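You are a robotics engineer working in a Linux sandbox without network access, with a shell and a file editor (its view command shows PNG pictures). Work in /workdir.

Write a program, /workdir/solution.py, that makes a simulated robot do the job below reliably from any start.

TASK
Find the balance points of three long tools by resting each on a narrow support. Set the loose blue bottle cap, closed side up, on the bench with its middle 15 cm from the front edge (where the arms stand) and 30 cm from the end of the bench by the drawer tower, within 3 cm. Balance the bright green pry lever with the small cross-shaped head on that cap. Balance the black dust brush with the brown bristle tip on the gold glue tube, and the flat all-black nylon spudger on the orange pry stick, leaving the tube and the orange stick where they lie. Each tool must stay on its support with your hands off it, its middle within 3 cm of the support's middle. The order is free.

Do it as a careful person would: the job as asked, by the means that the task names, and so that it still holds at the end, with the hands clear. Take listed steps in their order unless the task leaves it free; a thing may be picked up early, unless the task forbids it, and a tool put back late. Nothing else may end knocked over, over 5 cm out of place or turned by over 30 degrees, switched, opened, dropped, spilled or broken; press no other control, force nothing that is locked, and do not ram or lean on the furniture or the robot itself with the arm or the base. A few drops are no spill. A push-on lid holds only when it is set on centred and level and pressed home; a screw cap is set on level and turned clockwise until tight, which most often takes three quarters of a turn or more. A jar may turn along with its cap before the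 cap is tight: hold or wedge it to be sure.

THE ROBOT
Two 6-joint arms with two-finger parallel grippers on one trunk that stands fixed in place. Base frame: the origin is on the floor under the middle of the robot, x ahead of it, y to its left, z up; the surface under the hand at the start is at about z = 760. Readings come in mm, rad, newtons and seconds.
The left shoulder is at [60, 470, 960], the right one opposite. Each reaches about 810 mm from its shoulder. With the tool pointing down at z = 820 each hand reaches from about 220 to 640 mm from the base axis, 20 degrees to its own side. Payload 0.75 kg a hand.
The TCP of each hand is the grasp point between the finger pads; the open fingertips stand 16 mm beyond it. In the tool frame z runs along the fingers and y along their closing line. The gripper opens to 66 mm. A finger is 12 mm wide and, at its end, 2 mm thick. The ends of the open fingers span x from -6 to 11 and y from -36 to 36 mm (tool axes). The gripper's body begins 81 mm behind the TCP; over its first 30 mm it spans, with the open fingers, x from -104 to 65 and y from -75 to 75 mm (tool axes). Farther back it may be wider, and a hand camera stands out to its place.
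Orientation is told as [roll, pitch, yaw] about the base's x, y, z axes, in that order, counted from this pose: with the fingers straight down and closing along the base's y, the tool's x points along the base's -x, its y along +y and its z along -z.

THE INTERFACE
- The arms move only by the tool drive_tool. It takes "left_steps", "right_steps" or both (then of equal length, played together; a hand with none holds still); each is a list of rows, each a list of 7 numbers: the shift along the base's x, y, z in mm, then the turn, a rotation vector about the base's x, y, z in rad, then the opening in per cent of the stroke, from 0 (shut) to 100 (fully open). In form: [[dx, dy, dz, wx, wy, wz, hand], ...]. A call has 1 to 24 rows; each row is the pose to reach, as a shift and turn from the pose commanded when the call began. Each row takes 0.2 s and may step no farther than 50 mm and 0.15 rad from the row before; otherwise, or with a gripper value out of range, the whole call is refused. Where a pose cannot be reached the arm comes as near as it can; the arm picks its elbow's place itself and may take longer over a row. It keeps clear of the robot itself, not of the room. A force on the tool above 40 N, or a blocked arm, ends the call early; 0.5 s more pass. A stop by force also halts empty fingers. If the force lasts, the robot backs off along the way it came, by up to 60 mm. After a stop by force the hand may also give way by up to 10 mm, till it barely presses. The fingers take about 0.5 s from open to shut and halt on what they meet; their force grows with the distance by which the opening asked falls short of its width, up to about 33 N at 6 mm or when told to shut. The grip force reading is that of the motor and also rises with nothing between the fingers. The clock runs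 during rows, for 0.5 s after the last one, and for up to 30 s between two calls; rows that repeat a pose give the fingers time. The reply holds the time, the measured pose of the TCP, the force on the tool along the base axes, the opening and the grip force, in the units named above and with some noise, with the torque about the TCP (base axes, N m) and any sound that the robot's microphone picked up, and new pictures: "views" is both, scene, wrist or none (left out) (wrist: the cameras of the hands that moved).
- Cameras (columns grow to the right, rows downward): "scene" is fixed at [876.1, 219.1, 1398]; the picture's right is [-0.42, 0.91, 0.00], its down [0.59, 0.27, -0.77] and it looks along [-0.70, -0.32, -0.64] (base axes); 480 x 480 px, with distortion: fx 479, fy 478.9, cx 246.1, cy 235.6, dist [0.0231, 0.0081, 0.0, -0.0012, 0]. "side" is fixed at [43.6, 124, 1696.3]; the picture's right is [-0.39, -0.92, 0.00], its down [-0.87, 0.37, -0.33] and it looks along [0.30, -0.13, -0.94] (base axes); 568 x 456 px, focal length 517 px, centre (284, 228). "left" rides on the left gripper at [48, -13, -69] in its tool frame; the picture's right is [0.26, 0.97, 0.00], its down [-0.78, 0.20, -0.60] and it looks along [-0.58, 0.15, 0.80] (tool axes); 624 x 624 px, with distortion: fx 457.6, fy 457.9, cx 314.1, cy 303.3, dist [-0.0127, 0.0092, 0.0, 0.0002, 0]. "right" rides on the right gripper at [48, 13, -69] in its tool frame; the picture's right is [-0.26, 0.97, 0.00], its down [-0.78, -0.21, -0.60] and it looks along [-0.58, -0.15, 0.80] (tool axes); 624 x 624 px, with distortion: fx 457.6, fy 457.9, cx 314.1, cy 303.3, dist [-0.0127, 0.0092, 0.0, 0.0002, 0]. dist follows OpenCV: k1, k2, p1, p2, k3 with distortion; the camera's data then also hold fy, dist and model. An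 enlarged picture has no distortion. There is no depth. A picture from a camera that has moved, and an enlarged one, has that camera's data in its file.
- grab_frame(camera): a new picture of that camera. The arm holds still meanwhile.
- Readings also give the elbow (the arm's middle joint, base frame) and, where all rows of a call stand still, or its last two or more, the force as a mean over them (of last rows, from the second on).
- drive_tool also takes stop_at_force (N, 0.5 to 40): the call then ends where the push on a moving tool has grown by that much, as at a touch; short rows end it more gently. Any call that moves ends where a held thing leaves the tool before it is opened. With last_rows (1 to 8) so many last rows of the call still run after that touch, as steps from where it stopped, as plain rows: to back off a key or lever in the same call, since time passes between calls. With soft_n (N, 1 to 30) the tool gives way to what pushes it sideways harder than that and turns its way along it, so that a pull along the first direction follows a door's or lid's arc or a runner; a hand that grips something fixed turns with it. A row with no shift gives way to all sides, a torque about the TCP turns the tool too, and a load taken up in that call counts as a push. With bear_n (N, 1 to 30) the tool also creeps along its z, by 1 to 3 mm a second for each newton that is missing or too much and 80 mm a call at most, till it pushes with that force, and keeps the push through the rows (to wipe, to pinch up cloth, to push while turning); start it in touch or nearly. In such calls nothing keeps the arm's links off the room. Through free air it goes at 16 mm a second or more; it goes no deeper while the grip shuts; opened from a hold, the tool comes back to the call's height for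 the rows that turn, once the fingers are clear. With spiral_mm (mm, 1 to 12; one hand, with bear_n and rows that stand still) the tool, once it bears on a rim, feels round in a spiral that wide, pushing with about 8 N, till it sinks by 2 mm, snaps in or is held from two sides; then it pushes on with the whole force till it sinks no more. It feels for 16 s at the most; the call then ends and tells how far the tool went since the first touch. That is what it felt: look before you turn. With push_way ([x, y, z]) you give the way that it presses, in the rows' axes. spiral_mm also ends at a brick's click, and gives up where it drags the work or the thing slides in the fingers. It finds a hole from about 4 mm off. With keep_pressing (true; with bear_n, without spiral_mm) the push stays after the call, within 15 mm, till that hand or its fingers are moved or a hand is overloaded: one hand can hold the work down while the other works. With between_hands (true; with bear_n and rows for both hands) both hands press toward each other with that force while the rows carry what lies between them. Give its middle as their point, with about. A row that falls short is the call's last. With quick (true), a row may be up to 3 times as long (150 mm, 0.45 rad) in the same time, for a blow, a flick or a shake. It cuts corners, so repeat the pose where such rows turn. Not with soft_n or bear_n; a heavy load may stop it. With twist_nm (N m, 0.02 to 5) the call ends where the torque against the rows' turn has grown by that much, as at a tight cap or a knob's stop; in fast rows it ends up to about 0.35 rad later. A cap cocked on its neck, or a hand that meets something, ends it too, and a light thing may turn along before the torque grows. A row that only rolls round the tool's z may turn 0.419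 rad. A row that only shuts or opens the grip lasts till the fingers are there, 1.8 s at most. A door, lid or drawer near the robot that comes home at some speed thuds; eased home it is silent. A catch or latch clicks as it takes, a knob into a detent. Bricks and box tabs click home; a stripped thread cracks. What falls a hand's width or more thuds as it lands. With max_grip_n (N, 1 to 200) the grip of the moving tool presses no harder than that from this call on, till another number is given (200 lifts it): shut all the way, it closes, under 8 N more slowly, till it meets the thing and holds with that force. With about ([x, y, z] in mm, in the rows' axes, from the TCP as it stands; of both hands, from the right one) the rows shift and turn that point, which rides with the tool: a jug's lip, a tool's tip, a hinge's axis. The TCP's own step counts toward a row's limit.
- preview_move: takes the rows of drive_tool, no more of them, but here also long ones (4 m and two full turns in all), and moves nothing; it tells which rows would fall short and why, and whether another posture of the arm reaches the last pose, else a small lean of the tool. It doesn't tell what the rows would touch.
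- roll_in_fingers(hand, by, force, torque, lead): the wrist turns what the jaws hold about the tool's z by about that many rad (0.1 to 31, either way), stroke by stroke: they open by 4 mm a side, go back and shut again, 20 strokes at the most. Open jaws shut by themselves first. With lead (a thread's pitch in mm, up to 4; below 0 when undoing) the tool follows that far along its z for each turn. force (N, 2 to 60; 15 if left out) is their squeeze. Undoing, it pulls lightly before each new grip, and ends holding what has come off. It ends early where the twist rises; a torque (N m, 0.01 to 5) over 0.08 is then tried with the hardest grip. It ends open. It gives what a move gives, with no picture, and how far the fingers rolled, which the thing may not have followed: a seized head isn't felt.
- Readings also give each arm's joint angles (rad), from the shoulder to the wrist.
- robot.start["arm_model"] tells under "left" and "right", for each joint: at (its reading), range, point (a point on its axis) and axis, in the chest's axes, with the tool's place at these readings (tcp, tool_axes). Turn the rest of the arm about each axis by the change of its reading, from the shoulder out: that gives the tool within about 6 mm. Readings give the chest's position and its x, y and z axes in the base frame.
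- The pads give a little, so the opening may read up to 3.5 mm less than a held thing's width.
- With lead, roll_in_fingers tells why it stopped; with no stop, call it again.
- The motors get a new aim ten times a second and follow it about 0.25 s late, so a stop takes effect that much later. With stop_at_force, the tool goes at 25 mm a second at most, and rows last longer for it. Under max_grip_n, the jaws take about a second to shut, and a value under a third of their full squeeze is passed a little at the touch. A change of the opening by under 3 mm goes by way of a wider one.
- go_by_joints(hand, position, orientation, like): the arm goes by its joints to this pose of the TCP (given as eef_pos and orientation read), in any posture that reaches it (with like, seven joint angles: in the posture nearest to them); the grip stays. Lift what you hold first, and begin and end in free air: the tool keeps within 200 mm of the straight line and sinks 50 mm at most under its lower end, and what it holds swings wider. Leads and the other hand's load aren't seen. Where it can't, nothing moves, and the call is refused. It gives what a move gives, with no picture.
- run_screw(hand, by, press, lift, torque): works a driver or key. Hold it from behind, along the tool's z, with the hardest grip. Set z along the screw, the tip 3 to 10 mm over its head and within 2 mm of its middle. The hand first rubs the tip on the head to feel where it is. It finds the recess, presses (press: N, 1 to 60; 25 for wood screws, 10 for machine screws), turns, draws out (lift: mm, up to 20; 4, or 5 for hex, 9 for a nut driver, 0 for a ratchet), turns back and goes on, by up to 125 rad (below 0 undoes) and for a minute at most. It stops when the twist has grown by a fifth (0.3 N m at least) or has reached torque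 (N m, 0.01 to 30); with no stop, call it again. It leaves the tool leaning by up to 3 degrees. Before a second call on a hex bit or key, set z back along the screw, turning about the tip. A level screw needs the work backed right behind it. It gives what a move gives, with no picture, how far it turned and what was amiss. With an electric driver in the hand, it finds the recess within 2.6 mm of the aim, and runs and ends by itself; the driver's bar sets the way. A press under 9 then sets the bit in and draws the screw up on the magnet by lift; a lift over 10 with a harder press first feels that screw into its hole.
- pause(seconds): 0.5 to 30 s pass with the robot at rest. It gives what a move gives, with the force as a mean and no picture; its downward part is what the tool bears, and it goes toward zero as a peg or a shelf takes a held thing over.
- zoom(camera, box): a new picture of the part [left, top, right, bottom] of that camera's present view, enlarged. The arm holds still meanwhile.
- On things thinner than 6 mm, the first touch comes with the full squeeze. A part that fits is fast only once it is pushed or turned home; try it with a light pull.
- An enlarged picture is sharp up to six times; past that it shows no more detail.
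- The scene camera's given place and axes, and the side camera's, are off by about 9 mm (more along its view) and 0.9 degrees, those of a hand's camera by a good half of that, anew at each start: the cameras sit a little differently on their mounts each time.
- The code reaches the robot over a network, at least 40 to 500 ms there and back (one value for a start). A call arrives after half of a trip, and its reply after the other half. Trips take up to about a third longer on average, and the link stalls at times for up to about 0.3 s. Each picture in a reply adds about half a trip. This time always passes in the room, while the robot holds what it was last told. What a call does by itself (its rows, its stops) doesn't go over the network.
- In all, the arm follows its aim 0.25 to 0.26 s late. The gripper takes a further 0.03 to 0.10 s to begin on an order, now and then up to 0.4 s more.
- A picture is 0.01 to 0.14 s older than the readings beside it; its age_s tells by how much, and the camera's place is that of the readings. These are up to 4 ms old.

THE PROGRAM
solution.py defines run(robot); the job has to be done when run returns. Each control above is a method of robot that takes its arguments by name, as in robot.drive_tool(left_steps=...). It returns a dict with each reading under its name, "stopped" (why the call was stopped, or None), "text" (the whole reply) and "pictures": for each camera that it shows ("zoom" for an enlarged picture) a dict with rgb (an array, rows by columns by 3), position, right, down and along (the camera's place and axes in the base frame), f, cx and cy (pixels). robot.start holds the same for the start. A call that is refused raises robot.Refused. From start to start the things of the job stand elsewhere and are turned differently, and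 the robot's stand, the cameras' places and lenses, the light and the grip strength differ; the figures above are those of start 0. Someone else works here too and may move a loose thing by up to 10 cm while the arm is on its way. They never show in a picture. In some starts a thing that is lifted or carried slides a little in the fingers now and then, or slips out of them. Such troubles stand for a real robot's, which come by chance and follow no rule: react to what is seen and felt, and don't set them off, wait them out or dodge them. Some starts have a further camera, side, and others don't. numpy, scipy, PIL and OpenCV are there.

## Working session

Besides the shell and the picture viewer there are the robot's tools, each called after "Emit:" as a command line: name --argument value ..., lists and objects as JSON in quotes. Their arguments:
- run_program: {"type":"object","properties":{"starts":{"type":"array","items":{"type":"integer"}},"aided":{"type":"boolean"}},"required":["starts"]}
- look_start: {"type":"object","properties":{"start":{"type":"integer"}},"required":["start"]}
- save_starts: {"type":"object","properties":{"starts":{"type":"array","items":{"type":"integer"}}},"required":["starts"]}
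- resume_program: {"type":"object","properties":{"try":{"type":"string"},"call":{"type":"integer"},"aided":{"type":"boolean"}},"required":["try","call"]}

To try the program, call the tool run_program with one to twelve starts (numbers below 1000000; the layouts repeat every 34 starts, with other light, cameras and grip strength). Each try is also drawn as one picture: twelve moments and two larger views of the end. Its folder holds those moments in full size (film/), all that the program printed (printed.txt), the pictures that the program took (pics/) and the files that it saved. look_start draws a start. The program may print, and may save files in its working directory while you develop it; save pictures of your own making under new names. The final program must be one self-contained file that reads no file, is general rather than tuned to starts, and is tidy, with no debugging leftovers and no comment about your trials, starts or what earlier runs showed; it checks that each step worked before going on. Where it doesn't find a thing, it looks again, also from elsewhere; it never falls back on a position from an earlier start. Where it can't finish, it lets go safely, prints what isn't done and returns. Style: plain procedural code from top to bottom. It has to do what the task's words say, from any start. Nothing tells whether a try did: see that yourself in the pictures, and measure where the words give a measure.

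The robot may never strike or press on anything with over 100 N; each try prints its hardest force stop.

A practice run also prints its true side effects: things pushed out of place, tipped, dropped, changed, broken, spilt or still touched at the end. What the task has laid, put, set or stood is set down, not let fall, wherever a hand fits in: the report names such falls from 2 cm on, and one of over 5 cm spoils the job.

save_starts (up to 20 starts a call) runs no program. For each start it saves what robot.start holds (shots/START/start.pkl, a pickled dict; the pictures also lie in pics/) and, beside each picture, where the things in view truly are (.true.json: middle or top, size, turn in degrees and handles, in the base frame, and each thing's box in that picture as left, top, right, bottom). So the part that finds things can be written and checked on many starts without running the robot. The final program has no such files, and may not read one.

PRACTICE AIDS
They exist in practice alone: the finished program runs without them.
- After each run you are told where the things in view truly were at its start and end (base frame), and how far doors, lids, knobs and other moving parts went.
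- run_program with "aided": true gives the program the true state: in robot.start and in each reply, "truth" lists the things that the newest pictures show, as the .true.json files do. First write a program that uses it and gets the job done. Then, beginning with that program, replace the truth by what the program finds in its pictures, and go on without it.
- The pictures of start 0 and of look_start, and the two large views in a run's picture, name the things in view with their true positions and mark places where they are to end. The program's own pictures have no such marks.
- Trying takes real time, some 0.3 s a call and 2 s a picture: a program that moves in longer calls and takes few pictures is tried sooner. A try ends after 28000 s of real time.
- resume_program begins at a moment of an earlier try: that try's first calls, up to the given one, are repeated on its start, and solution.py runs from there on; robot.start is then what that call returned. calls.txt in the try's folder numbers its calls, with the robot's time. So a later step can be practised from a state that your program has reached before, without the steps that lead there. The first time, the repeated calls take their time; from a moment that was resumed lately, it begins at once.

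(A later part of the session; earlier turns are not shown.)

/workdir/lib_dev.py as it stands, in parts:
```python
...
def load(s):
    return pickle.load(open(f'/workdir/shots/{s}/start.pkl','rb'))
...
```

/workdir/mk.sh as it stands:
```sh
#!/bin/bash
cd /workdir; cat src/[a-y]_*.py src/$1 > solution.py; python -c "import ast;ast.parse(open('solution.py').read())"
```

```bash
cd /workdir && cat src/e_look.py src/f_handle.py src/g_main.py src/y_trace.py src/z_first.py
```

```text
# ---------------------------------------------------------------- looking

def see(work, arm, tip, rot, **options):
    """Move, take a hand picture and locate it."""
    view = make_view(arm, move(arm, tip, rot, views="wrist", **options))
    mask_fingers(view)
    view.located = locate(work.bench, view)
    TRACE("see", work, arm, view, tip, rot)
    return view


def rise(arm, z=SAFE_Z):
    tip, rot = fingertips(arm)
    if tip[2] < z - 15:
        move(arm, np.r_[tip[:2], z], rot)


def park(arm):
    spot = np.array([280.0, 400.0 * arm.sign, 970.0])
    if np.linalg.norm(fingertips(arm)[0] - spot) > 40:
        rise(arm)
        move(arm, spot, hand_axes(0.0), pace=40.0)


def call_on(work, arm):
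    """Get the other arm out of the way and this one up to a safe height."""
    for other in work.arms:
        if other is not arm:
            park(other)
    rise(arm)


def survey(work, shift=0.0):
    """Pictures of the whole working area from high up."""
    views = []
    for arm in work.arms:
        rise(arm, 985.0)
    for arm in work.arms:
        call_on(work, arm)
        arm.grip = 100.0
        for x, y, z, yaw, pitch in SURVEY[arm.side]:
            tip, rot = np.array([x + shift, y, z]), hand_axes(yaw, pitch)
            views.append(see(work, arm, tip, rot) if work.bench else make_view(arm, move(arm, tip, rot, views="wrist")))
    TRACE("survey", work, views)
    return views


def find_edge(bench, picture, angles, offsets, span):
    """The line at which the bare cloth ends in a step of colour: its inward normal and its offset."""
    soft, best = cv2.GaussianBlur(picture, (0, 0), 3.0), (0.15, None, None)
    for angle in angles:
        inward, along = heading(angle), heading(angle + np.pi / 2)
        lines = offsets[:, None, None] * inward + np.linspace(*span, 50)[:, None] * along
        inner, outer = (map_values(soft, lines + side * inward) for side in (4, -4))
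        step = np.linalg.norm((inner - outer)[..., :3] @ TONES.T, axis=2) * (inner[..., 3] + outer[..., 3] > 1.98)
        inner, outer = (map_values(bench.bare, lines + side * inward).mean(axis=1) for side in (25, -25))
        score = np.tanh(step / 0.5).mean(axis=1) * ramp(inner, 0.1, 0.5) * (1 - outer)
        if score.max() > best[0]:
            best = (score.max(), angle, offsets[score.argmax()])
    return best[1:]


def measure_bench(work, views):
    """Find the place for the cap from the bench's edges, and how far every place is from bulky things."""
    picture = top_picture(views, MAP_CORNER, MAP_SIZE.astype(int), BENCH_Z, [])
    angle, front = find_edge(work.bench, picture, np.radians(np.arange(-10, 10.1, 0.5)), np.arange(140.0, 380), (-330, 300))
    if angle is None:
        return
    _, end = find_edge(work.bench, picture, [angle + np.pi / 2], np.arange(-720.0, -150), (-front - 130, -front - 15))
    if end is None:
        return
    work.goal = (front + 150) * heading(angle) + (end + 300) * heading(angle + np.pi / 2) + BENCH_Z * UP
    covered = (~work.bench.bare[::4, ::4]).astype(np.uint8)
    covered[:int((front + 60 - MAP_CORNER[0]) / 2)] = 0
    covered = cv2.morphologyEx(covered, cv2.MORPH_OPEN, cv2.getStructuringElement(cv2.MORPH_ELLIPSE, (23, 23)))
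    work.room = 2 * cv2.distanceTransform(1 - covered, cv2.DIST_L2, 3)
    TRACE("bench", work, front, end, angle)


def others(work, thing):
    return [other for other in work.things.values() if other is not thing and other.middle is not None]


def matches_on_cloth(work, thing, views, corner, shape, z):
    """The best matches of the thing that have bare cloth on both sides."""
    kept = []
    for score, middle, axis in search(thing, top_picture(views, corner, shape, z, others(work, thing)), corner, z):
        beside = np.outer(thing.wide + np.arange(10, 40, 5), frame_of(axis)[:, 1])[:, None]
        bare = min(map_values(work.bench.bare, spine(thing, middle, axis, 15) + side * beside).mean() for side in (-1, 1))
        kept.append((score * ramp(bare, 0.0, 0.45), middle, axis))
    kept.sort(key=lambda match: -match[0])
    return [match for match in kept[:3] if match[0] > max(0.35, 0.75 * kept[0][0])]


def find_roughly(work, thing, views):
    """Find the thing anywhere in the survey's pictures."""
    best = (0.04, None, None)
    for score, middle, axis in matches_on_cloth(work, thing, views, np.array([150.0, -600.0]), (500, 1100),
                                                BENCH_Z + thing.rest):
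        near = sorted(views, key=lambda view: np.linalg.norm(view.pos - middle))[:3]
        poses = [(fit_outline(thing, middle, axis, [view], 5, 8), view) for view in near]
        clear, pose = max(((clearness(thing, *pose, [view]), pose) for pose, view in poses), key=lambda pair: pair[0])
        if score ** 2 * clear > best[0]:
            best = (score ** 2 * clear, *pose)
    thing.middle, thing.axis = best[1:]
    TRACE("rough", work, thing, best[0])


def viewpoints(work, thing):
    """An arm, its tool axes and two places from which its camera sees all of the thing from either side."""
    left = frame_of(thing.axis)[:, 1]
    points = spine(thing, thing.middle, thing.axis * (1 + 12 / thing.half), 9)
    points = np.r_[points + (thing.wide + 6) * left, points - (thing.wide + 6) * left]
    facing = np.arctan(thing.axis[1] / (thing.axis[0] or 1e-9))
    best = (np.inf,)
    for arm, yaw, pitch, roll in product(work.arms, (0.0, facing / 2, facing), (0.2, 0.0, -0.2, -0.4), (-0.3, 0.0, 0.3)):
        rot = hand_axes(yaw, pitch, roll)
        offset, axes = arm.mount
        change = 0.0 if np.linalg.norm(fingertips(arm)[0] - thing.middle) < 250 else 0.2
        for height, back, aside in product((200, 240), (0, 40, 80, 120, 170), (-25, 0, 25)):
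            centre = np.r_[thing.middle[:2], BENCH_Z + height] - back * heading(yaw) + aside * heading(yaw + np.pi / 2)
            cost = change + (back / 200) ** 2 + (height - 200) / 200 + (pitch ** 2 + roll ** 2) + 0.1 * yaw ** 2
            tips = []
            for camera in (centre + 42 * left, centre - 42 * left):
                tips.append(camera - rot @ (offset - TIP))
                if cost < best[0]:
                    cost += 4 * np.mean(sample(arm.free, pixels(arm.lens, camera, rot @ axes, points)) == 0)
                    cost += strain(arm, tips[-1], rot) + ramp(tips[-1][2] + (BODY @ rot[2])[:4].min(), 950, 935) * 3
            if cost < best[0]:
                best = (cost, arm, rot, tips)
    if best[0] == np.inf:
        raise RuntimeError("the %s is out of reach" % thing.name)
    return best[1:]


def look_closely(work, thing):
    """Measure the thing in two close pictures.  False if it isn't about where it was."""
    arm, rot, tips = viewpoints(work, thing)
    call_on(work, arm)
    arm.grip = 100.0
    tips.sort(key=lambda tip: np.linalg.norm(tip - fingertips(arm)[0]))
    views = [see(work, arm, tip, rot) for tip in tips]
    best = (0.07, None, None)
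    corner, shape = thing.middle[:2] - thing.half - 110, (int(2 * thing.half) + 220,) * 2
    for pair in (views, views[::-1]):
        for score, middle, axis in matches_on_cloth(work, thing, pair[:1], corner, shape, thing.middle[2]):
            for way in (1, -1) if thing.section == "top" else (1,):
                if thing.name in SUPPORTS:
                    pose = fit_in_space(thing, middle, way * axis, pair)
                else:
                    pose = fit_outline(thing, middle, axis, pair, 6, 10)
                rating = score * clearness(thing, *pose, views)
                if rating > best[0]:
                    best = (rating, *pose)
    TRACE("close", work, thing, best, views)
    if best[1] is None or not all(view.located for view in views):
        return False
    moved = np.linalg.norm((best[1] - thing.middle)[:2]) > 20
    thing.middle, thing.axis = best[1:]
    line = spine(thing, thing.middle, thing.axis, 30)
    if (line[:, 2].max() < BENCH_Z + thing.rest + 4 and thing.name in SUPPORTS
            and all(gaps(line * [1, 1, 0], other).min() > 0 for other in others(work, thing))):
        thing.middle, thing.axis = fit_outline(thing, np.r_[thing.middle[:2], BENCH_Z + thing.rest],
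                                               unit(thing.axis * [1, 1, 0]), views, 2, 3)
    return not moved


def look_at(work, thing):
    """Measure the thing, hunting for it where it has gone."""
    for attempt in range(5):
        if thing.middle is None or attempt in (2, 4):
            find_roughly(work, thing, survey(work, 8.0 * attempt))
        if thing.middle is not None and look_closely(work, thing):
            return
    thing.middle = None
    raise RuntimeError("the %s wasn't found" % thing.name)


# ---------------------------------------------------------------- handling

def opening_for(thing):
    return 54.0 if thing.name == "cap" else 19.0


def crowding(work, points, things):
    """A cost for the points coming near any of these things."""
    return sum(2 * ramp(gaps(points, thing).min(), 5.0, -1.0) for thing in things)


def hand_cost(work, arm, thing, tip, rot):
    """A cost for having the hand there: for the arm's reach, the fingers' room and the gripper's room."""
    cost = strain(arm, tip, rot)
    if cost < np.inf:
        fingers = np.array([(x, side * (opening_for(thing) / 2 + 2 + 0.45 * up), -up)
                            for x in (-6, 0, 6) for side in (-1, 1) for up in (0, 8, 16)])
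        body = tip + BODY @ rot.T
        cost += crowding(work, tip + fingers @ rot.T, others(work, thing))
        cost += 0.6 * ramp(map_values(work.room, body).min(), 30.0, 0.0) + 3 * ramp(body[:, 2].min() - BENCH_Z, 35, 20)
    return cost


def grasps(work, thing):
    """Ways to take hold of the thing, cheapest first, as (cost, arm, fingertips, tool axes)."""
    if thing.name == "cap":
        ways = [(heading(yaw), 0.0) for yaw in np.arange(-1.2, 1.3, 0.3)]
    else:
        ways = [(way * thing.axis, offset) for way in (1, -1) for offset in (18.0, 23.0, 28.0, 0.0)]
    found = []
    for arm, (ahead, offset), pitch, roll in product(work.arms, ways, (0.15, 0, -0.15, -0.3, -0.42, -0.55), (0, -0.1, 0.1)):
        frame = frame_of(ahead)
        rot = frame @ hand_axes(0.0, pitch, roll)
        above_foot = 5 * abs(np.sin(pitch)) + 8 * abs(roll) + (3.0 if thing.name == "cap" else 0.0)
        tip = thing.middle + thing.balance * thing.axis + offset * ahead + (above_foot - thing.rest) * frame[:, 2]
        tip[2] = max(tip[2], BENCH_Z + above_foot)
        cost = 2 * pitch ** 2 + 40 * roll ** 2 + (offset / 80) ** 2 + 0.05 * hand_angles(rot)[0] ** 2
        found.append((cost + hand_cost(work, arm, thing, tip, rot), arm, tip, rot))
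    return sorted(found, key=lambda grasp: grasp[0])


def resting_spot(work, thing):
    """The point on which the thing's balance point is to rest."""
    if thing.name == "cap":
        return work.goal
    support = work.things[SUPPORTS[thing.name]]
    top = np.interp(support.seat, support.shape[:, 0], support.shape[:, 3])
    return support.middle + support.seat * support.axis + (top - support.rest) * UP


def hold_of(thing, tip, rot):
    """The thing's balance point and axes in the tool frame, once the jaws have centred it."""
    point = rot.T @ (thing.middle + thing.balance * thing.axis - tip) * [1, 0, 1]
    ahead = unit(np.cross(rot[:, 1], UP)) if thing.name == "cap" else thing.axis
    return point, rot.T @ frame_of(rot @ unit(rot.T @ ahead * [1, 0, 1]))


def hand_for(hold, point, frame):
    """Fingertips and tool axes that put the held thing's balance point and axes there."""
    rot = frame @ hold[1].T
    return point - rot @ hold[0], rot


def plan(work, thing):
    """The best grasp together with the axes in which the thing is to be set down."""
    support = work.things.get(SUPPORTS.get(thing.name))
    if support is None or support.name == "cap":
        turns = [(yaw, 0.0) for yaw in np.arange(-np.pi, np.pi, np.pi / 12)]
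    else:
        across = np.arctan2(support.axis[1], support.axis[0]) + np.pi / 2
        turns = [(across + flip + skew, 3 * skew ** 2) for flip in (0, np.pi) for skew in support.skews]
    point = resting_spot(work, thing) + thing.rest * UP
    around = [other for other in others(work, thing) if other is not support]
    places = []
    for (yaw, cost), roll in product(turns, (0, -0.2, 0.2, -0.35, 0.35, -0.5, 0.5) if thing.section == "round" else (0,)):
        underside = spine(thing, point - thing.balance * heading(yaw) - thing.rest * UP, heading(yaw), 40)
        cost += 2 * roll ** 2 + crowding(work, underside, around) + ramp(map_values(work.room, underside).min(), 12, 0)
        places.append((cost, turn([0, 0, yaw]) @ turn([roll, 0, 0])))
    places.sort(key=lambda place: place[0])
    best = (np.inf,)
    for grasp_cost, arm, tip, rot in grasps(work, thing):
        hold = hold_of(thing, tip, rot)
        for place_cost, frame in places:
            cost = grasp_cost + place_cost
            if cost >= best[0]:
                break
            end_tip, end_rot = hand_for(hold, point, frame)
            cost += 0.05 * (hand_angles(end_rot) - hand_angles(rot))[0] ** 2 + hand_cost(work, arm, thing, end_tip, end_rot)
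            if cost < best[0]:
                best = (cost, arm, tip, rot, frame)
    if best[0] == np.inf:
        raise RuntimeError("no arm can take the %s to its place" % thing.name)
    TRACE("plan", work, thing, best)
    return best[1:]


def is_still_there(thing, view):
    middle, axis = fit_outline(thing, thing.middle, thing.axis, [view], 3.0, 3.0 if thing.name == "cap" else 0.0)
    clear = clearness(thing, middle, axis, [view])
    TRACE("still", thing, clear, middle, axis)
    return clear > 0.15


def pick_up(work, arm, thing, tip, rot):
    call_on(work, arm)
    arm.grip = 100.0 * opening_for(thing) / STROKE
    move(arm, np.r_[tip[:2], SAFE_Z], rot)
    for height, pace in ((45.0, 20.0), (20.0 if thing.name == "cap" else 11.0, 10.0)):
        if not is_still_there(thing, see(work, arm, tip + height * UP, rot, pace=pace)):
            raise RuntimeError("the %s isn't where it was" % thing.name)
    if abs((fingertips(arm)[0] - tip) @ rot[:, 1]) > 2.5:
        move(arm, tip + height * UP, rot)
    see(work, arm, tip - 0.5 * UP, rot, pace=3.0, learn=False)
    for _ in range(2):
        if fingertips(arm)[0][2] > tip[2] + 1.0:
            see(work, arm, tip - 1.0 * UP, rot, pace=2.0, learn=False)
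    set_grip(arm, 0.0)
    TRACE("grip", work, arm, thing)
    width = 2 * np.interp(0.0, thing.shape[:, 0], thing.shape[:, 1])
    if not width - 5.0 < arm.width < width + 3.0:
        raise RuntimeError("the jaws missed the %s" % thing.name)
    arm.held = SimpleNamespace(thing=thing, hold=hold_of(thing, *fingertips(arm)), taken_at=fingertips(arm), width=arm.width)


def carry_height(work, thing, start, end):
    """How high the thing's underside has to go to pass over whatever lies near its way."""
    way = np.linspace(start, end, 30) * [1, 1, 0]
    tops = [spine(other, other.middle, other.axis)[:, 2].max() + other.rest for other in others(work, thing)
            if gaps(way, other).min() < thing.half + 35]
    if map_values(work.room, way).min() < thing.half + 10:
        tops.append(BENCH_Z + 15)
    return max(tops + [BENCH_Z + 4, start[2] - thing.rest, end[2] - thing.rest]) + 11.0


def let_go(arm):
    """Open the jaws and draw the fingers straight back."""
    thing, arm.held = arm.held and arm.held.thing, None
    set_grip(arm, opening_for(thing) if thing else min(STROKE, max(arm.width + 10, 19.0)))
    tip, rot = fingertips(arm)
    away = unit(UP - (UP @ rot[:, 1]) * rot[:, 1])
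    move(arm, tip + 30 * away, rot, pace=8.0, learn=False)


def set_down(work, arm, frame):
    """Carry the held thing to its resting spot, lower it there by sight and let go."""
    thing, hold = arm.held.thing, arm.held.hold
    support = work.things.get(SUPPORTS.get(thing.name))
    point = resting_spot(work, thing) + thing.rest * UP
    start = thing.middle + thing.balance * thing.axis
    height = carry_height(work, thing, start, point) + thing.rest
    tip, rot = fingertips(arm)
    see(work, arm, tip + (height - start[2]) * UP, rot, pace=6.0, learn=False)
    view = see(work, arm, *hand_for(hold, np.r_[point[:2], height], frame), pace=15.0)
    if support is not None and not is_still_there(support, view):
        raise RuntimeError("the %s isn't where it was" % support.name)
    for _ in range(4):
        tip, rot = hand_for(hold, point + 4.0 * UP, frame)
        see(work, arm, tip, rot, pace=5.0)
        off = np.abs((fingertips(arm)[0] - tip) @ frame)
        if np.all(off < thing.tolerance):
            break
    for _ in range(3):
        tip, rot = hand_for(hold, point - 0.3 * UP, frame)
        see(work, arm, tip, rot, pace=1.5, learn=False)
        if fingertips(arm)[0][2] < tip[2] + 0.9:
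            break
    TRACE("release", work, arm, thing, point, frame)
    thing.middle, thing.axis = point - thing.balance * frame[:, 0], frame[:, 0]
    let_go(arm)


# ---------------------------------------------------------------- the job

def get_ready(robot):
    """Survey the bench: calibrate the cameras, map the cloth, and find the edges and the things."""
    work = SimpleNamespace(arms=[make_arm(robot, "left"), make_arm(robot, "right")], things=make_things(),
                           bench=None, goal=None, room=None)
    views = survey(work)
    for arm in work.arms:
        own = [view for view in views if view.arm is arm]
        find_mount(arm, own)
        for view in own:
            mask_fingers(view)
        arm.lens, arm.free = own[0].lens, own[0].free
    work.bench = map_bench(views)
    measure_bench(work, views)
    for thing in work.things.values():
        find_roughly(work, thing, views)
    return work


import pickle, time
LOG = []
NOTE = []
def say(*a):
    NOTE.append(' '.join(str(x) for x in a))
    open('trace.txt', 'a').write(NOTE[-1] + '\n')
def r1(x): return np.round(np.asarray(x, float), 1).tolist()
def slim(view):
    return SimpleNamespace(side=view.arm.side, mount=view.arm.mount, **{k: v for k, v in vars(view).items() if k not in ('arm', 'log')})
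def TRACE(kind, *a):
    if kind == 'see':
        work, arm, view, tip, rot = a
        t, r = fingertips(arm)
        view.number = len(LOG); LOG.append(slim(view)); LOG[-1].tip, LOG[-1].tool = t, r
        LOG[-1].held = arm.held and (arm.held.thing.name, arm.held.hold)
        say(' see', view.number, arm.side, 'ok' if view.located else 'LOST', 'aim', r1(tip - BENCH_Z * UP), 'err', r1(t - tip), r1(turn_vector(r @ rot.T) * 57.3), 'shift', r1(arm.shift), r1(turn_vector(arm.twist) * 57.3), 'w', arm.width, 'F', r1(arm.force))
    elif kind == 'survey':
        if a[0].bench is None: SURVEYS.extend(a[1])
    elif kind == 'bench': say('bench', r1(a[1:3]), r1(a[3] * 57.3), 'goal', r1(a[0].goal))
    elif kind == 'rough':
        th = a[1]; say('rough', th.name, '%.2f' % a[2], None if th.middle is None else (r1(th.middle), r1(np.degrees(np.arctan2(th.axis[1], th.axis[0])))))
    elif kind == 'close':
        work, th, best, views = a
        say('close', th.name, '%.2f' % best[0], None if best[1] is None else (r1(best[1] - BENCH_Z * UP), r1(np.degrees(np.arctan2(best[2][1], best[2][0]))), 'tilt', r1(best[2][2] * th.half)))
        LOG[-1].fit = (th.name, best)
    elif kind == 'plan':
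        work, th, (cost, arm, tip, rot, frame) = a
        hold = hold_of(th, tip, rot)
        say('plan', th.name, '%.2f' % cost, arm.side, r1(tip), np.round(hand_angles(rot), 2), 'hold', r1(hold[0]), 'end', np.round(hand_angles(frame @ hold[1].T), 2))
    elif kind == 'still': say('  still', a[0].name, '%.2f' % a[1], r1((a[2] - a[0].middle) @ frame_of(a[0].axis)))
    elif kind == 'grip': say('grip', a[2].name, a[1].width, r1(fingertips(a[1])[0]))
    elif kind == 'release':
        work, arm, th, point, frame = a
        t, r = fingertips(arm)
        say('release', th.name, 'off', r1((t + r @ arm.held.hold[0] - point) @ frame), 'slope', r1((r @ arm.held.hold[1])[2, 0] * th.half))
    else: say(kind, *a)
SURVEYS = []
def dump(work):
    pickle.dump(dict(views=LOG, survey=[slim(v) for v in SURVEYS], things=work and work.things, room=work and work.room, bare=work and work.bench and np.packbits(work.bench.bare)), open('log.pkl', 'wb'))


def run(robot):
    import traceback
    work = None
    truth = {}
    class Spy:
        start = robot.start
        def drive_tool(self, **k):
            r = robot.drive_tool(**k)
            for t in r.get('truth') or []: truth[t['name']] = t
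            return r
    def tell(*names):
        for n in names:
            t = truth.get(n)
            if t: say('TRUTH', n, t['centre'], t['yaw'], t['tilt'], t['foot_top_z'])
    try:
        work = get_ready(Spy())
        for name, tn in (('cap', 'bottle cap'), ('lever', 'pry lever'), ('brush', 'dust brush'), ('spudger', 'nylon spudger')):
            try:
                thing = work.things[name]
                if name in SUPPORTS: look_at(work, work.things[SUPPORTS[name]])
                look_at(work, thing); tell(tn)
                arm, tip, rot, frame = plan(work, thing)
                pick_up(work, arm, thing, tip, rot)
                set_down(work, arm, frame)
                look_closely(work, thing); tell(tn)
            except RuntimeError as e:
                say('TROUBLE', e); print(e)
                for arm in work.arms:
                    if fingertips(arm)[0][2] < 830: let_go(arm)
        for arm in work.arms: park(arm)
    except Exception:
        traceback.print_exc()
    dump(work)
```

```bash
cd /workdir && ./mk.sh z_first.py && ls runs && cat shots/0/pics/*side*.true.json 2>/dev/null | head -c 1500
```

```text
003_start0
004_start1
005_start2
006_start6
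006_start7
007_start7
008_start0
008_start10
008_start23
008_start31
{"time_s": 0.0, "things": [{"name": "bottle cap", "centre": [470.0, -160.0, 768.0], "size": [32.0, 32.0, 16.0], "yaw": -90.0, "tilt": 0, "foot_top_z": [760.0, 776.0], "box": [323, 135, 340, 153]}, {"name": "repair bench", "top": [410.0, 360.0, 760.0], "size": [1580.0, 360.0], "yaw": -90.0}, {"name": "pry lever", "centre": [406.0, -352.0, 762.0], "size": [19.0, 98.0, 5.0], "yaw": -90.0, "tilt": 0, "foot_top_z": [760.0, 765.0], "box": [416, 119, 443, 157]}, {"name": "dust brush", "centre": [286.0, 107.0, 764.0], "size": [7.0, 175.0, 8.0], "yaw": -90.0, "tilt": 0, "foot_top_z": [760.0, 768.0], "box": [225, 234, 262, 319]}, {"name": "glue tube", "centre": [391.0, -43.0, 769.0], "size": [28.0, 18.0, 93.0], "yaw": 0.0, "tilt": 90, "foot_top_z": [760.0, 778.0], "box": [279, 185, 318, 207]}, {"name": "nylon spudger", "centre": [285.0, 138.0, 762.0], "size": [7.0, 146.0, 4.0], "yaw": -90.0, "tilt": 0, "foot_top_z": [760.0, 764.0], "box": [213, 247, 243, 319]}, {"name": "pry stick", "centre": [400.0, 201.0, 761.0], "size": [11.0, 80.0, 3.0], "yaw": -155.0, "tilt": 0, "foot_top_z": [760.0, 763.0], "box": [159, 226, 192, 258]}, {"name": "charger switch", "centre": [564.0, -166.0, 783.0], "moves": "turns", "axis": [0.05, 1.0, 0.0], "pivot": [566.0, -166.0, 783.0], "now": -12.0, "shut_open": [-12.0, 12.0], "box": [311, 98, 320, 107]}, {"name": "glue cap", "centre": [391.0, -2.0, 769.0], "size": [12.0, 12.0, 21.0], "yaw": 0.0, "tilt": 90, "foot_top_z": [763.0, 775.0], "box": [269, 200, 281,
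```

Emit:
run_program --starts '[0]' --aided true

```text
start 0: the program ran to its end; ended at 251 s after 88 calls; force stops 0; side effects: none; picture: runs/009_start0/film.png
truly, at the start (base frame, mm): bottle cap middle [470.0, -160.0, 768.0], turned -90.0 degrees; repair bench top [410.0, 360.0, 760.0], turned -90.0 degrees; pry lever middle [406.0, -352.0, 762.0], turned -90.0 degrees; dust brush middle [286.0, 107.0, 764.0], turned -90.0 degrees; glue tube middle [391.0, -43.0, 769.0], turned 0.0 degrees; nylon spudger middle [285.0, 138.0, 762.0], turned -90.0 degrees; pry stick middle [400.0, 201.0, 761.0], turned -155.0 degrees; charger switch middle [564.0, -166.0, 783.0], turned to -12.0 degrees (shut -12.0, open 12.0); glue cap middle [391.0, -2.0, 769.0], turned 0.0 degrees; screen cloth middle [569.0, -277.0, 763.0], its own corners [[496.0, -218.0, 763.0], [511.0, -345.0, 765.0], [639.0, -335.0, 763.0], [623.0, -208.0, 763.0]], 100% lying open; screw dish middle [515.0, 125.0, 767.0], turned -90.0 degrees; water bottle middle [527.0, -402.0, 844.0], turned 155.0 degrees; battery charger middle [640.0, -140.0, 787.0], turned -93.0 degrees; battery clip middle [672.0, -142.0, 813.0], turned to -0.0 degrees (shut 0.0, open 100.0); warming plate switch middle [622.0, -15.0, 791.0], turned to -12.0 degrees (shut -12.0, open 12.0); temperature dial middle [613.0, 22.0, 790.0], turned to 0.0 degrees (shut 0.0, open 120.0)
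truly, at the end (base frame, mm): bottle cap middle [362.0, -150.0, 768.0], turned -90.0 degrees; repair bench top [410.0, 360.0, 760.0], turned -90.0 degrees; pry lever middle [367.0, -150.0, 778.0], turned -90.0 degrees; dust brush middle [388.0, -56.0, 774.0], turned -56.0 degrees; glue tube middle [391.0, -43.0, 769.0], turned 0.0 degrees; nylon spudger middle [394.0, 199.0, 765.0], turned -66.0 degrees; pry stick middle [400.0, 201.0, 761.0], turned -155.0 degrees; water bottle middle [527.0, -402.0, 844.0], turned 155.0 degrees; screen cloth middle [569.0, -277.0, 763.0], its own corners [[496.0, -218.0, 763.0], [511.0, -345.0, 765.0], [639.0, -335.0, 763.0], [623.0, -208.0, 763.0]], 100% lying open; charger switch middle [564.0, -166.0, 783.0], turned to -12.0 degrees (shut -12.0, open 12.0); screw dish middle [515.0, 125.0, 767.0], turned -90.0 degrees
truly, parts that move: charger switch turns from -12 (shut) to 12 (open) degrees: -12 at the start, -12 to -12 on the way, -12 at the end; battery clip turns from 0 (shut) to 100 (open) degrees: -0 at the start, -0 to -0 on the way, -0 at the end; warming plate switch turns from -12 (shut) to 12 (open) degrees: -12 at the start, -12 to -12 on the way, -12 at the end; temperature dial turns from 0 (shut) to 120 (open) degrees: 0 at the start, 0 to 0 on the way, 0 at the end; minus contact pin slides from 0 (shut) to 1 (open) mm: -0 at the start, -0 to -0 on the way, -0 at the end; plus contact pin slides from 0 (shut) to 1 (open) mm: -0 at the start, -0 to -0 on the way, -0 at the end; start key slides from 0 (shut) to 2 (open) mm: -0 at the start, -0 to -0 on the way, -0 at the end; wallet flap turns from 178 (shut) to 0 (open) degrees: 0 at the start, 0 to 0 on the way, 0 at the end
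```

```bash
cd /workdir && cat runs/009_start0/trace.txt
```

```text
bench [214.0, -452.0] 0.0 goal [364.0, -152.0, 760.0]
rough lever 0.43 ([407.4, -353.3, 762.5], 0.4)
rough cap 0.45 ([472.3, -162.3, 768.0], 6.3)
rough stick 0.67 ([403.1, 198.2, 761.5], 114.2)
rough tube 0.25 ([392.7, -40.3, 769.0], 87.9)
rough brush 0.42 ([288.4, 104.9, 763.6], 0.0)
rough spudger 0.26 ([287.6, 136.6, 762.0], -0.4)
 see 0 right ok aim [454.8, -138.3, 144.7] err [-1.1, 1.9, -3.3] [0.1, -0.3, -0.2] shift [-0.6, -3.0, 1.9] [0.7, 1.4, 0.8] w 66.0 F [-13.7, -9.7, -2.7]
 see 1 right ok aim [464.0, -221.7, 144.7] err [-2.0, 0.4, -4.6] [0.1, 0.3, -0.0] shift [-1.4, -2.1, 1.9] [1.0, 1.3, 0.6] w 66.0 F [15.5, 8.6, -0.1]
close cap 0.40 ([471.7, -161.8, 8.0], 143.9, 'tilt', 0.0)
TRUTH bottle cap [470.0, -160.0, 768.0] -90.0 0 [760.0, 776.0]
plan cap 0.13 right [471.7, -161.8, 763.7] [ 0.   -0.15  0.  ] hold [-0.6, 0.0, -4.2] end [ 0.   -0.15  0.  ]
 see 2 right ok aim [471.7, -161.8, 48.7] err [4.0, -0.2, 20.1] [0.3, -1.9, -0.6] shift [-0.8, -4.5, -0.7] [0.1, 1.3, 0.1] w 53.9 F [-3.6, -3.3, 2.7]
  still cap 0.48 [-0.1, -0.1, 0.0]
 see 3 right ok aim [471.7, -161.8, 23.7] err [-1.0, 0.7, 2.1] [0.4, -0.2, 0.1] shift [-0.9, -4.8, -0.5] [0.1, 1.1, 0.0] w 53.9 F [-0.2, 0.4, 2.9]
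  still cap 0.50 [-0.3, -0.1, 0.0]
 see 4 right ok aim [471.7, -161.8, 3.2] err [2.1, 0.4, 1.3] [0.2, -0.3, -0.2] shift [-0.6, -4.8, -0.3] [0.2, 1.2, 0.1] w 53.9 F [-7.2, -7.2, 0.8]
grip cap 30.4 [473.6, -161.0, 764.5]
 see 5 right ok aim [473.6, -161.0, 19.5] err [-0.2, -0.3, -6.2] [-0.4, 0.2, -0.2] shift [-0.7, -4.8, -0.3] [0.0, 1.1, -0.1] w 30.4 F [16.0, 13.1, -6.3]
 see 6 right ok aim [365.9, -152.0, 19.5] err [0.9, 0.3, -1.6] [-0.5, -0.3, 0.0] shift [-0.3, -5.5, -0.7] [-0.1, 0.9, -0.2] w 30.4 F [10.3, 10.7, -4.9]
 see 7 right ok aim [365.9, -152.0, 8.5] err [0.6, 1.0, 3.4] [0.6, -0.0, 0.1] shift [0.0, -5.6, -0.7] [-0.1, 1.1, -0.1] w 30.4 F [4.0, 5.1, 2.7]
 see 8 right ok aim [365.9, -152.0, 8.5] err [0.5, -0.2, 1.8] [-0.2, -0.5, 0.0] shift [-0.0, -5.5, -0.4] [-0.1, 0.8, -0.2] w 30.4 F [-5.3, -7.3, 0.7]
 see 9 right ok aim [365.9, -152.0, 4.2] err [0.4, 0.8, -0.2] [0.2, -0.1, -0.1] shift [0.1, -5.4, -0.4] [-0.0, 0.9, -0.2] w 30.4 F [-2.1, -1.6, 2.7]
release cap off [0.4, 0.8, -0.5] slope 0.0
 see 10 right ok aim [391.1, -123.7, 143.7] err [-0.1, 2.6, 2.1] [0.7, 0.3, 0.2] shift [-0.1, -2.5, 2.8] [0.8, 0.9, 0.5] w 65.4 F [-8.7, -5.5, -0.6]
 see 11 right ok aim [391.1, -207.7, 143.7] err [0.2, 0.0, 1.1] [0.5, -0.3, -0.1] shift [-0.5, -1.8, 2.7] [0.9, 0.7, 0.4] w 65.4 F [11.0, 5.1, -1.4]
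close cap 0.43 ([364.1, -151.0, 8.0], 113.0, 'tilt', 0.0)
TRUTH bottle cap [362.0, -150.0, 768.0] -90.0 0 [760.0, 776.0]
 see 12 right ok aim [368.3, -127.3, 112.0] err [-1.3, -1.4, -3.1] [-1.2, 0.3, 0.3] shift [-0.8, -3.8, 0.3] [0.1, 1.4, 0.3] w 65.4 F [-4.7, -6.6, -0.8]
 see 13 right ok aim [291.0, -160.1, 112.0] err [0.5, 0.5, 2.8] [0.2, -0.1, -0.4] shift [-0.9, -3.5, 0.0] [-0.1, 1.2, 0.2] w 65.4 F [0.8, 3.0, -4.7]
close cap 0.42 ([364.3, -151.2, 8.0], 162.9, 'tilt', 0.0)
 see 14 right ok aim [394.3, -304.0, 144.7] err [-0.4, 3.1, 2.1] [1.2, 0.5, 0.2] shift [-1.3, -0.9, 1.9] [1.0, 1.3, 0.3] w 65.4 F [-11.5, -4.0, -2.6]
 see 15 right ok aim [394.8, -388.0, 144.7] err [0.8, 1.7, 0.3] [0.8, -0.4, -0.0] shift [-1.8, -0.3, 2.1] [1.2, 1.0, 0.2] w 65.4 F [4.7, 1.5, -4.1]
close lever 0.50 ([407.2, -353.5, 2.3], -0.2, 'tilt', -1.5)
TRUTH pry lever [406.0, -352.0, 762.0] -90.0 0 [760.0, 765.0]
plan lever 0.33 right [426.1, -353.4, 760.7] [-0.   -0.15  0.  ] hold [22.5, 0.0, -5.2] end [ 0.   -0.15  0.  ]
 see 16 right ok aim [426.1, -353.4, 45.7] err [-4.2, -4.8, -3.7] [-0.9, 0.5, -0.1] shift [-2.3, -3.3, -0.2] [0.2, 1.0, -0.2] w 18.6 F [1.0, 1.8, 2.5]
  still lever 0.71 [-0.0, 0.1, 0.0]
 see 17 right ok aim [426.1, -353.4, 11.7] err [-0.5, 1.5, -0.1] [0.3, -0.1, -0.9] shift [-1.9, -3.6, -0.1] [0.1, 0.8, -0.3] w 18.6 F [-4.6, -0.8, 2.5]
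  still lever 0.69 [-0.0, 0.2, 0.0]
 see 18 right ok aim [426.1, -353.4, 0.2] err [0.3, 0.2, 1.4] [-0.1, -0.1, 0.1] shift [-1.9, -3.9, -0.3] [0.1, 0.9, -0.3] w 18.6 F [-0.2, 0.2, 8.8]
grip lever 5.9 [427.0, -354.8, 761.4]
 see 19 right ok aim [427.0, -354.8, 30.4] err [3.5, 1.8, 2.9] [0.5, -0.4, 0.0] shift [-1.9, -3.5, -0.3] [0.4, 1.0, -0.2] w 5.9 F [3.4, 1.7, -3.7]
 see 20 right ok aim [388.2, -151.2, 30.4] err [2.0, -2.2, -3.4] [-1.3, -0.8, 0.2] shift [-0.5, -5.3, -0.7] [-0.3, 1.0, -0.2] w 5.6 F [-6.3, -7.2, 0.6]
  still cap 0.55 [0.1, -0.1, 0.0]
 see 21 right ok aim [388.2, -151.2, 21.4] err [-0.5, 0.2, -0.5] [0.1, 0.1, -0.4] shift [-0.3, -5.0, -0.5] [-0.3, 1.0, -0.2] w 5.6 F [0.3, 2.1, 1.3]
 see 22 right ok aim [388.2, -151.2, 17.1] err [-0.1, -0.3, 0.4] [0.1, -0.1, -0.1] shift [-0.3, -5.2, -0.6] [-0.2, 1.0, -0.2] w 5.6 F [0.8, 2.7, 2.7]
release lever off [-0.1, -0.3, 0.1] slope 0.1
 see 23 right ok aim [355.4, -185.9, 144.7] err [-1.1, 5.0, 6.3] [1.4, 0.3, 0.5] shift [-1.0, -2.1, 2.1] [0.7, 1.3, 0.4] w 66.0 F [4.5, 4.2, -1.9]
 see 24 right ok aim [355.4, -101.9, 144.7] err [0.9, -2.3, -5.0] [-0.6, 0.2, 0.2] shift [-0.4, -3.1, 2.0] [0.4, 1.4, 0.5] w 66.0 F [-6.0, -7.4, -1.2]
close lever 0.45 ([368.8, -151.5, 18.3], -0.2, 'tilt', -1.1)
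TRUTH pry lever [367.0, -150.0, 778.0] -90.0 0 [776.0, 781.0]
 see 25 right ok aim [337.8, -52.5, 143.7] err [1.6, -0.1, -2.4] [-0.0, -0.6, -0.2] shift [0.6, -3.0, 2.2] [0.5, 1.0, 0.5] w 66.0 F [9.1, 9.1, -0.6]
 see 26 right ok aim [421.7, -55.5, 143.7] err [-0.8, -1.2, 4.5] [0.4, 0.0, 0.5] shift [0.2, -3.5, 2.7] [0.8, 1.0, 0.7] w 66.0 F [-18.9, -15.1, -2.1]
close tube 0.19 ([393.3, -44.3, 9.0], 89.4, 'tilt', 0.0)
 see 27 left ok aim [231.6, 133.0, 153.9] err [-4.8, 3.3, -7.9] [1.6, 0.1, 0.6] shift [0.6, 2.5, 0.8] [0.9, 0.9, 2.1] w 66.0 F [-1.8, 6.9, -1.4]
 see 28 left ok aim [231.7, 49.0, 153.9] err [-0.9, 0.9, -3.5] [0.4, 0.1, 0.1] shift [0.7, 3.0, 0.7] [1.1, 0.8, 1.9] w 66.0 F [-2.1, 3.8, 0.2]
close brush 0.36 ([288.4, 105.2, 4.6], -0.1, 'tilt', -0.5)
TRUTH dust brush [286.0, 107.0, 764.0] -90.0 0 [760.0, 768.0]
plan brush 0.24 left [314.6, 105.2, 760.7] [-0.   -0.15  0.  ] hold [22.3, -0.0, -6.3] end [-0.01 -0.15 -0.2 ]
 see 29 left ok aim [314.6, 105.2, 45.7] err [-0.2, 1.4, -0.3] [-0.5, -0.3, 0.7] shift [1.1, 3.6, -1.3] [0.5, 0.7, 2.4] w 19.2 F [0.5, 0.2, 3.4]
  still brush 0.38 [0.0, 0.1, 0.0]
 see 30 left ok aim [314.6, 105.2, 11.7] err [0.3, -1.5, 0.1] [-0.3, -0.1, -0.1] shift [1.5, 3.6, -1.0] [0.5, 0.6, 2.4] w 19.2 F [-5.9, 8.6, 2.0]
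  still brush 0.48 [0.0, 0.0, 0.0]
 see 31 left ok aim [314.6, 105.2, 0.2] err [0.1, 0.9, 1.2] [-0.1, 0.0, 0.3] shift [1.4, 3.7, -1.1] [0.5, 0.8, 2.4] w 19.2 F [-2.2, 5.0, 2.7]
grip brush 5.6 [315.1, 105.6, 761.4]
 see 32 left ok aim [315.1, 105.6, 34.2] err [-0.3, -0.7, -0.8] [-0.1, 0.1, 0.5] shift [1.3, 3.3, -1.1] [0.5, 0.7, 2.5] w 5.6 F [1.0, -1.8, -5.1]
 see 33 left ok aim [416.8, -45.0, 34.3] err [-2.4, 1.3, -6.8] [0.1, 0.1, -0.1] shift [0.3, 2.5, -2.0] [0.5, 0.3, 2.0] w 5.6 F [-11.8, 17.8, 0.9]
  still tube 0.31 [0.0, 0.1, 0.0]
 see 34 left ok aim [416.8, -45.0, 21.1] err [0.9, -0.4, -1.7] [-0.3, -0.8, -0.2] shift [0.2, 2.8, -2.1] [0.3, -0.1, 1.8] w 5.6 F [8.3, -11.4, 1.7]
 see 35 left ok aim [416.8, -45.0, 16.8] err [-0.8, 0.2, -0.1] [0.1, 0.0, 0.1] shift [0.0, 2.4, -2.1] [0.5, -0.4, 1.9] w 5.6 F [-2.9, 3.1, 1.7]
release brush off [-0.8, 0.2, -0.3] slope -0.0
 see 36 left ok aim [309.8, -74.3, 120.5] err [-0.9, -0.8, -0.7] [0.4, 2.0, -0.0] shift [0.6, 2.8, -1.4] [0.7, 1.4, 1.9] w 66.0 F [11.5, -24.0, 0.6]
 see 37 left ok aim [310.6, 9.7, 120.5] err [2.0, -1.9, 4.4] [-0.7, -0.1, -0.1] shift [0.4, 2.5, -1.2] [0.5, 1.6, 1.9] w 66.0 F [7.7, -15.8, -0.7]
close brush 0.36 ([389.9, -58.1, 15.1], 36.0, 'tilt', 12.9)
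TRUTH dust brush [388.0, -56.0, 774.0] -56.0 18 [756.0, 792.0]
 see 38 left ok aim [324.7, 167.0, 120.2] err [-0.7, -0.0, 8.1] [-0.4, -0.7, 0.4] shift [0.1, 1.9, -0.2] [0.4, 1.1, 2.3] w 66.0 F [7.1, -9.5, -0.1]
 see 39 left ok aim [401.3, 201.4, 120.2] err [-0.3, -0.2, -1.3] [-0.6, 0.4, -0.0] shift [-0.1, 1.2, -0.0] [0.0, 1.2, 2.2] w 66.0 F [-5.0, 2.5, -0.2]
close stick 0.63 ([402.7, 198.8, 1.5], 114.4, 'tilt', 0.0)
 see 40 left ok aim [231.1, 164.6, 153.9] err [0.5, -0.4, 4.4] [1.0, -0.9, 0.1] shift [0.4, 2.1, 0.9] [0.9, 0.9, 2.0] w 66.0 F [5.4, -6.2, 0.8]
 see 41 left ok aim [230.5, 80.6, 153.9] err [1.5, 0.2, -3.8] [0.5, -0.0, -0.3] shift [0.5, 2.5, 0.7] [1.0, 0.8, 2.0] w 66.0 F [-4.5, 8.9, -2.9]
close spudger 0.37 ([287.1, 135.7, 4.1], -0.0, 'tilt', -0.8)
TRUTH nylon spudger [285.0, 138.0, 762.0] -90.0 0 [760.0, 764.0]
plan spudger 0.06 left [311.9, 136.3, 760.0] [-0.  0.  0.] hold [18.0, 0.0, -2.0] end [0.43 0.   0.  ]
 see 42 left ok aim [311.9, 136.3, 45.0] err [-2.3, 2.5, -0.9] [-0.4, -0.0, 0.3] shift [0.4, 3.0, -0.2] [0.5, 0.8, 2.3] w 18.6 F [-0.1, 1.0, 1.4]
  still spudger 0.45 [-0.0, 0.1, 0.0]
 see 43 left ok aim [311.9, 136.3, 11.0] err [1.4, -2.2, 0.8] [-0.6, -0.5, -0.0] shift [0.7, 2.8, -0.1] [0.3, 0.7, 2.3] w 18.6 F [-4.5, 6.9, 0.3]
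  still spudger 0.51 [-0.0, 0.1, 0.0]
 see 44 left ok aim [311.9, 136.3, -0.5] err [-1.8, 1.9, 1.1] [0.2, 0.3, -0.1] shift [0.6, 2.8, 0.1] [0.4, 0.8, 2.2] w 18.6 F [-4.4, 5.1, 5.6]
grip spudger 5.6 [310.0, 137.6, 760.4]
 see 45 left ok aim [310.0, 137.6, 15.4] err [1.0, -1.1, -0.9] [-0.1, 0.1, -0.0] shift [0.6, 2.7, 0.2] [0.3, 0.9, 2.3] w 5.6 F [7.7, -10.1, -4.8]
 see 46 left ok aim [417.4, 205.4, 15.4] err [-0.8, -2.7, -1.9] [-0.0, 2.0, 0.8] shift [0.5, 0.1, -0.2] [0.2, 2.5, 3.0] w 5.6 F [-6.1, 3.4, 0.0]
  still stick 0.63 [0.0, -0.4, 0.0]
 see 47 left ok aim [417.4, 205.4, 7.4] err [-1.1, 0.4, -1.9] [-0.3, -0.0, 0.0] shift [0.4, 0.2, -0.5] [-0.0, 2.6, 2.9] w 5.6 F [11.6, -8.9, -4.6]
 see 48 left ok aim [417.4, 205.4, 3.1] err [0.0, 0.3, 1.5] [0.2, -0.3, -0.0] shift [0.2, 0.3, -0.2] [-0.0, 2.4, 2.7] w 5.6 F [1.0, 0.2, 3.0]
 see 49 left ok aim [417.4, 205.4, 3.1] err [0.3, -0.5, 0.9] [-0.1, 0.2, 0.1] shift [0.6, 0.2, -0.6] [-0.0, 2.7, 2.9] w 5.6 F [-6.4, 3.6, -0.4]
 see 50 left ok aim [417.4, 205.4, 3.1] err [-0.7, 0.7, -0.6] [0.1, 0.3, 0.2] shift [0.5, 0.2, -0.8] [-0.1, 2.9, 3.0] w 5.6 F [2.6, -0.1, -1.3]
release spudger off [-0.3, 0.8, -0.8] slope -0.2
 see 51 left ok aim [335.5, 144.5, 120.2] err [-0.8, 2.7, 0.5] [0.6, -1.8, -0.9] shift [0.0, 2.5, -0.5] [0.4, 0.9, 2.3] w 66.0 F [8.4, -9.8, -1.6]
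 see 52 left ok aim [300.7, 221.0, 120.2] err [0.4, -2.2, 5.1] [-0.6, -0.0, 0.5] shift [-0.2, 1.6, -0.3] [0.3, 1.1, 2.3] w 66.0 F [4.3, -5.5, -1.3]
close spudger 0.62 ([397.2, 197.3, 5.4], 24.3, 'tilt', 0.1)
TRUTH nylon spudger [394.0, 199.0, 765.0] -66.0 0 [763.0, 767.0]
```

View /workdir/runs/009_start0/film.png

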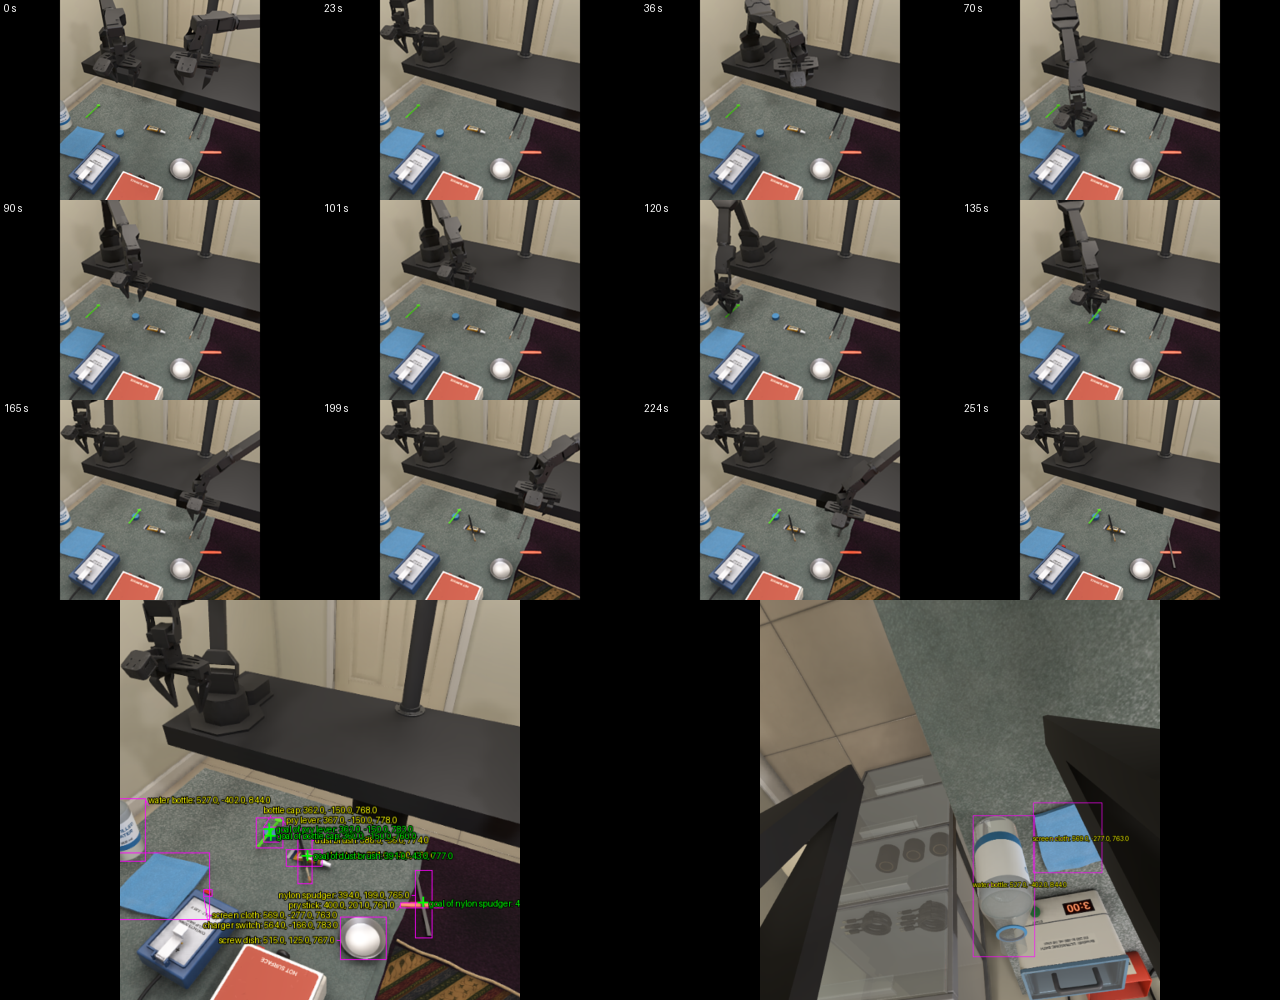

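```bash
cd /workdir && cat lib_dev.py | head -40; cat devlib.py; cat > show.py <<'E'
import sys,pickle,numpy as np,cv2
from types import SimpleNamespace
run=sys.argv[1]; nums=[int(a) for a in sys.argv[2].split(',')]; size=int(sys.argv[3]) if len(sys.argv)>3 else 480
L=pickle.load(open(f'runs/{run}/log.pkl','rb'))
ims=[]
for n in nums:
    im=cv2.resize(L['views'][n].rgb,(size,size),interpolation=cv2.INTER_AREA).copy()
    cv2.putText(im,str(n),(5,20),0,0.7,(255,255,0),2); ims.append(im)
c=min(len(ims),max(1,1500//size))
while len(ims)%c: ims.append(np.zeros_like(ims[0]))
g=np.vstack([np.hstack(ims[i:i+c]) for i in range(0,len(ims),c)])
cv2.imwrite('v/show.png',g[...,::-1])
E
python show.py 009_start0 31,32,34,35,36,37
```

```text
import pickle, json, glob, os, numpy as np, cv2
def load(s):
    return pickle.load(open(f'/workdir/shots/{s}/start.pkl','rb'))
def truth(s):
    T={}
    for f in glob.glob(f'/workdir/shots/{s}/pics/*.true.json'):
        for t in json.load(open(f))['things']:
            T.setdefault(t['name'],t)
    return T
def save(name, rgb):
    cv2.imwrite(name, cv2.cvtColor(np.ascontiguousarray(rgb), cv2.COLOR_RGB2BGR))
def grid(ims, cols, size=None):
    if size: ims=[cv2.resize(i,size,interpolation=cv2.INTER_AREA) for i in ims]
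    h=max(i.shape[0] for i in ims); w=max(i.shape[1] for i in ims)
    rows=(len(ims)+cols-1)//cols
    G=np.zeros((rows*h,cols*w,3),np.uint8)
    for k,i in enumerate(ims):
        G[k//cols*h:k//cols*h+i.shape[0],k%cols*w:k%cols*w+i.shape[1]]=i
    return G
import pickle, types, numpy as np, cv2, time, glob
from lib_dev import *
np.set_printoptions(precision=2,suppress=True,linewidth=200)
def module(*parts):
    m=types.ModuleType('sol'); src=''.join(open(f).read() for f in sorted(glob.glob('/workdir/src/[a-y]_*.py')))
    open('/tmp/sol_dev.py','w').write(src)
    exec(compile(src,'/tmp/sol_dev.py','exec'),m.__dict__); return m
S=module()
def survey_from(start,log):
    rb=types.SimpleNamespace(start=start)
    arms={h:S.make_arm(rb,h) for h in ('left','right')}
    V=[]
    for h,r in log:
        S.read_arm(arms[h],r); V.append(S.make_view(arms[h],r))
    for h,a in arms.items():
        vs=[v for v in V if v.arm is a]
        if vs:
            m0=a.mount; ok=S.find_mount(a,vs); print(h,ok,a.mount[0]-m0[0],S.turn_vector(a.mount[1]@m0[1].T)*57.3)
    for v in V: S.mask_fingers(v)
    return arms,V,S.map_bench(V)
import os
def dataset(s, run='008', fresh=False):
    """survey + located close views, cached"""
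    cache=f'/tmp/ds_{run}_{s}.pkl'
    LOG,T,_=pickle.load(open(f'/workdir/runs/{run}_start{s}/log.pkl','rb'))
    if os.path.exists(cache) and not fresh: return (*pickle.load(open(cache,'rb')),T)
    arms,V,bench=survey_from(load(s),[(h,r) for t,h,r in LOG if t=='survey'])
    for v in V: v.tag='survey'
    for t,h,r in LOG:
        if t=='survey': continue
        a=arms[h]; S.read_arm(a,r); v=S.make_view(a,r); S.mask_fingers(v); S.set_pose(v,a.shift,a.twist); v.ok=S.locate(bench,v); v.tag=t; V.append(v)
    for a in arms.values(): a.robot=None
    pickle.dump((arms,V,bench),open(cache,'wb'))
    return arms,V,bench,T
NAMES=dict(lever='pry lever',cap='bottle cap',stick='pry stick',tube='glue tube',dish='screw dish',brush='dust brush',spudger='nylon spudger')
def all_sets():
    sets=[(s,*dataset(s)) for s in (23,0,31,10)]
    for s in (6,7): sets.append((s,*pickle.load(open(f'/tmp/sv{s}.pkl','rb')),truth(s)))
    return sets
def strip(v,c,axis,L,W,step=.15,th=None):
    F=S.frame_of(axis)
    s=np.arange(-L,L,step); t=np.arange(W,-W,-step)
    P=c+s[None,:,None]*F[:,0]+t[:,None,None]*F[:,1]
    im=cv2.remap(v.rgb,S.project(v,P).astype(np.float32),None,cv2.INTER_CUBIC)
    if th is not None:
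        pts,_=S.silhouette(th,c,axis,v); cam=(v.pos-c)@F
        q=cam+(pts-cam)*(cam[2]/(cam[2]-pts[:,2:]))
        for a,b,_ in q: cv2.circle(im,(int(round((a+L)/step*4)),int(round((W-b)/step*4))),3,(255,0,0),-1,shift=2)
    return im
```

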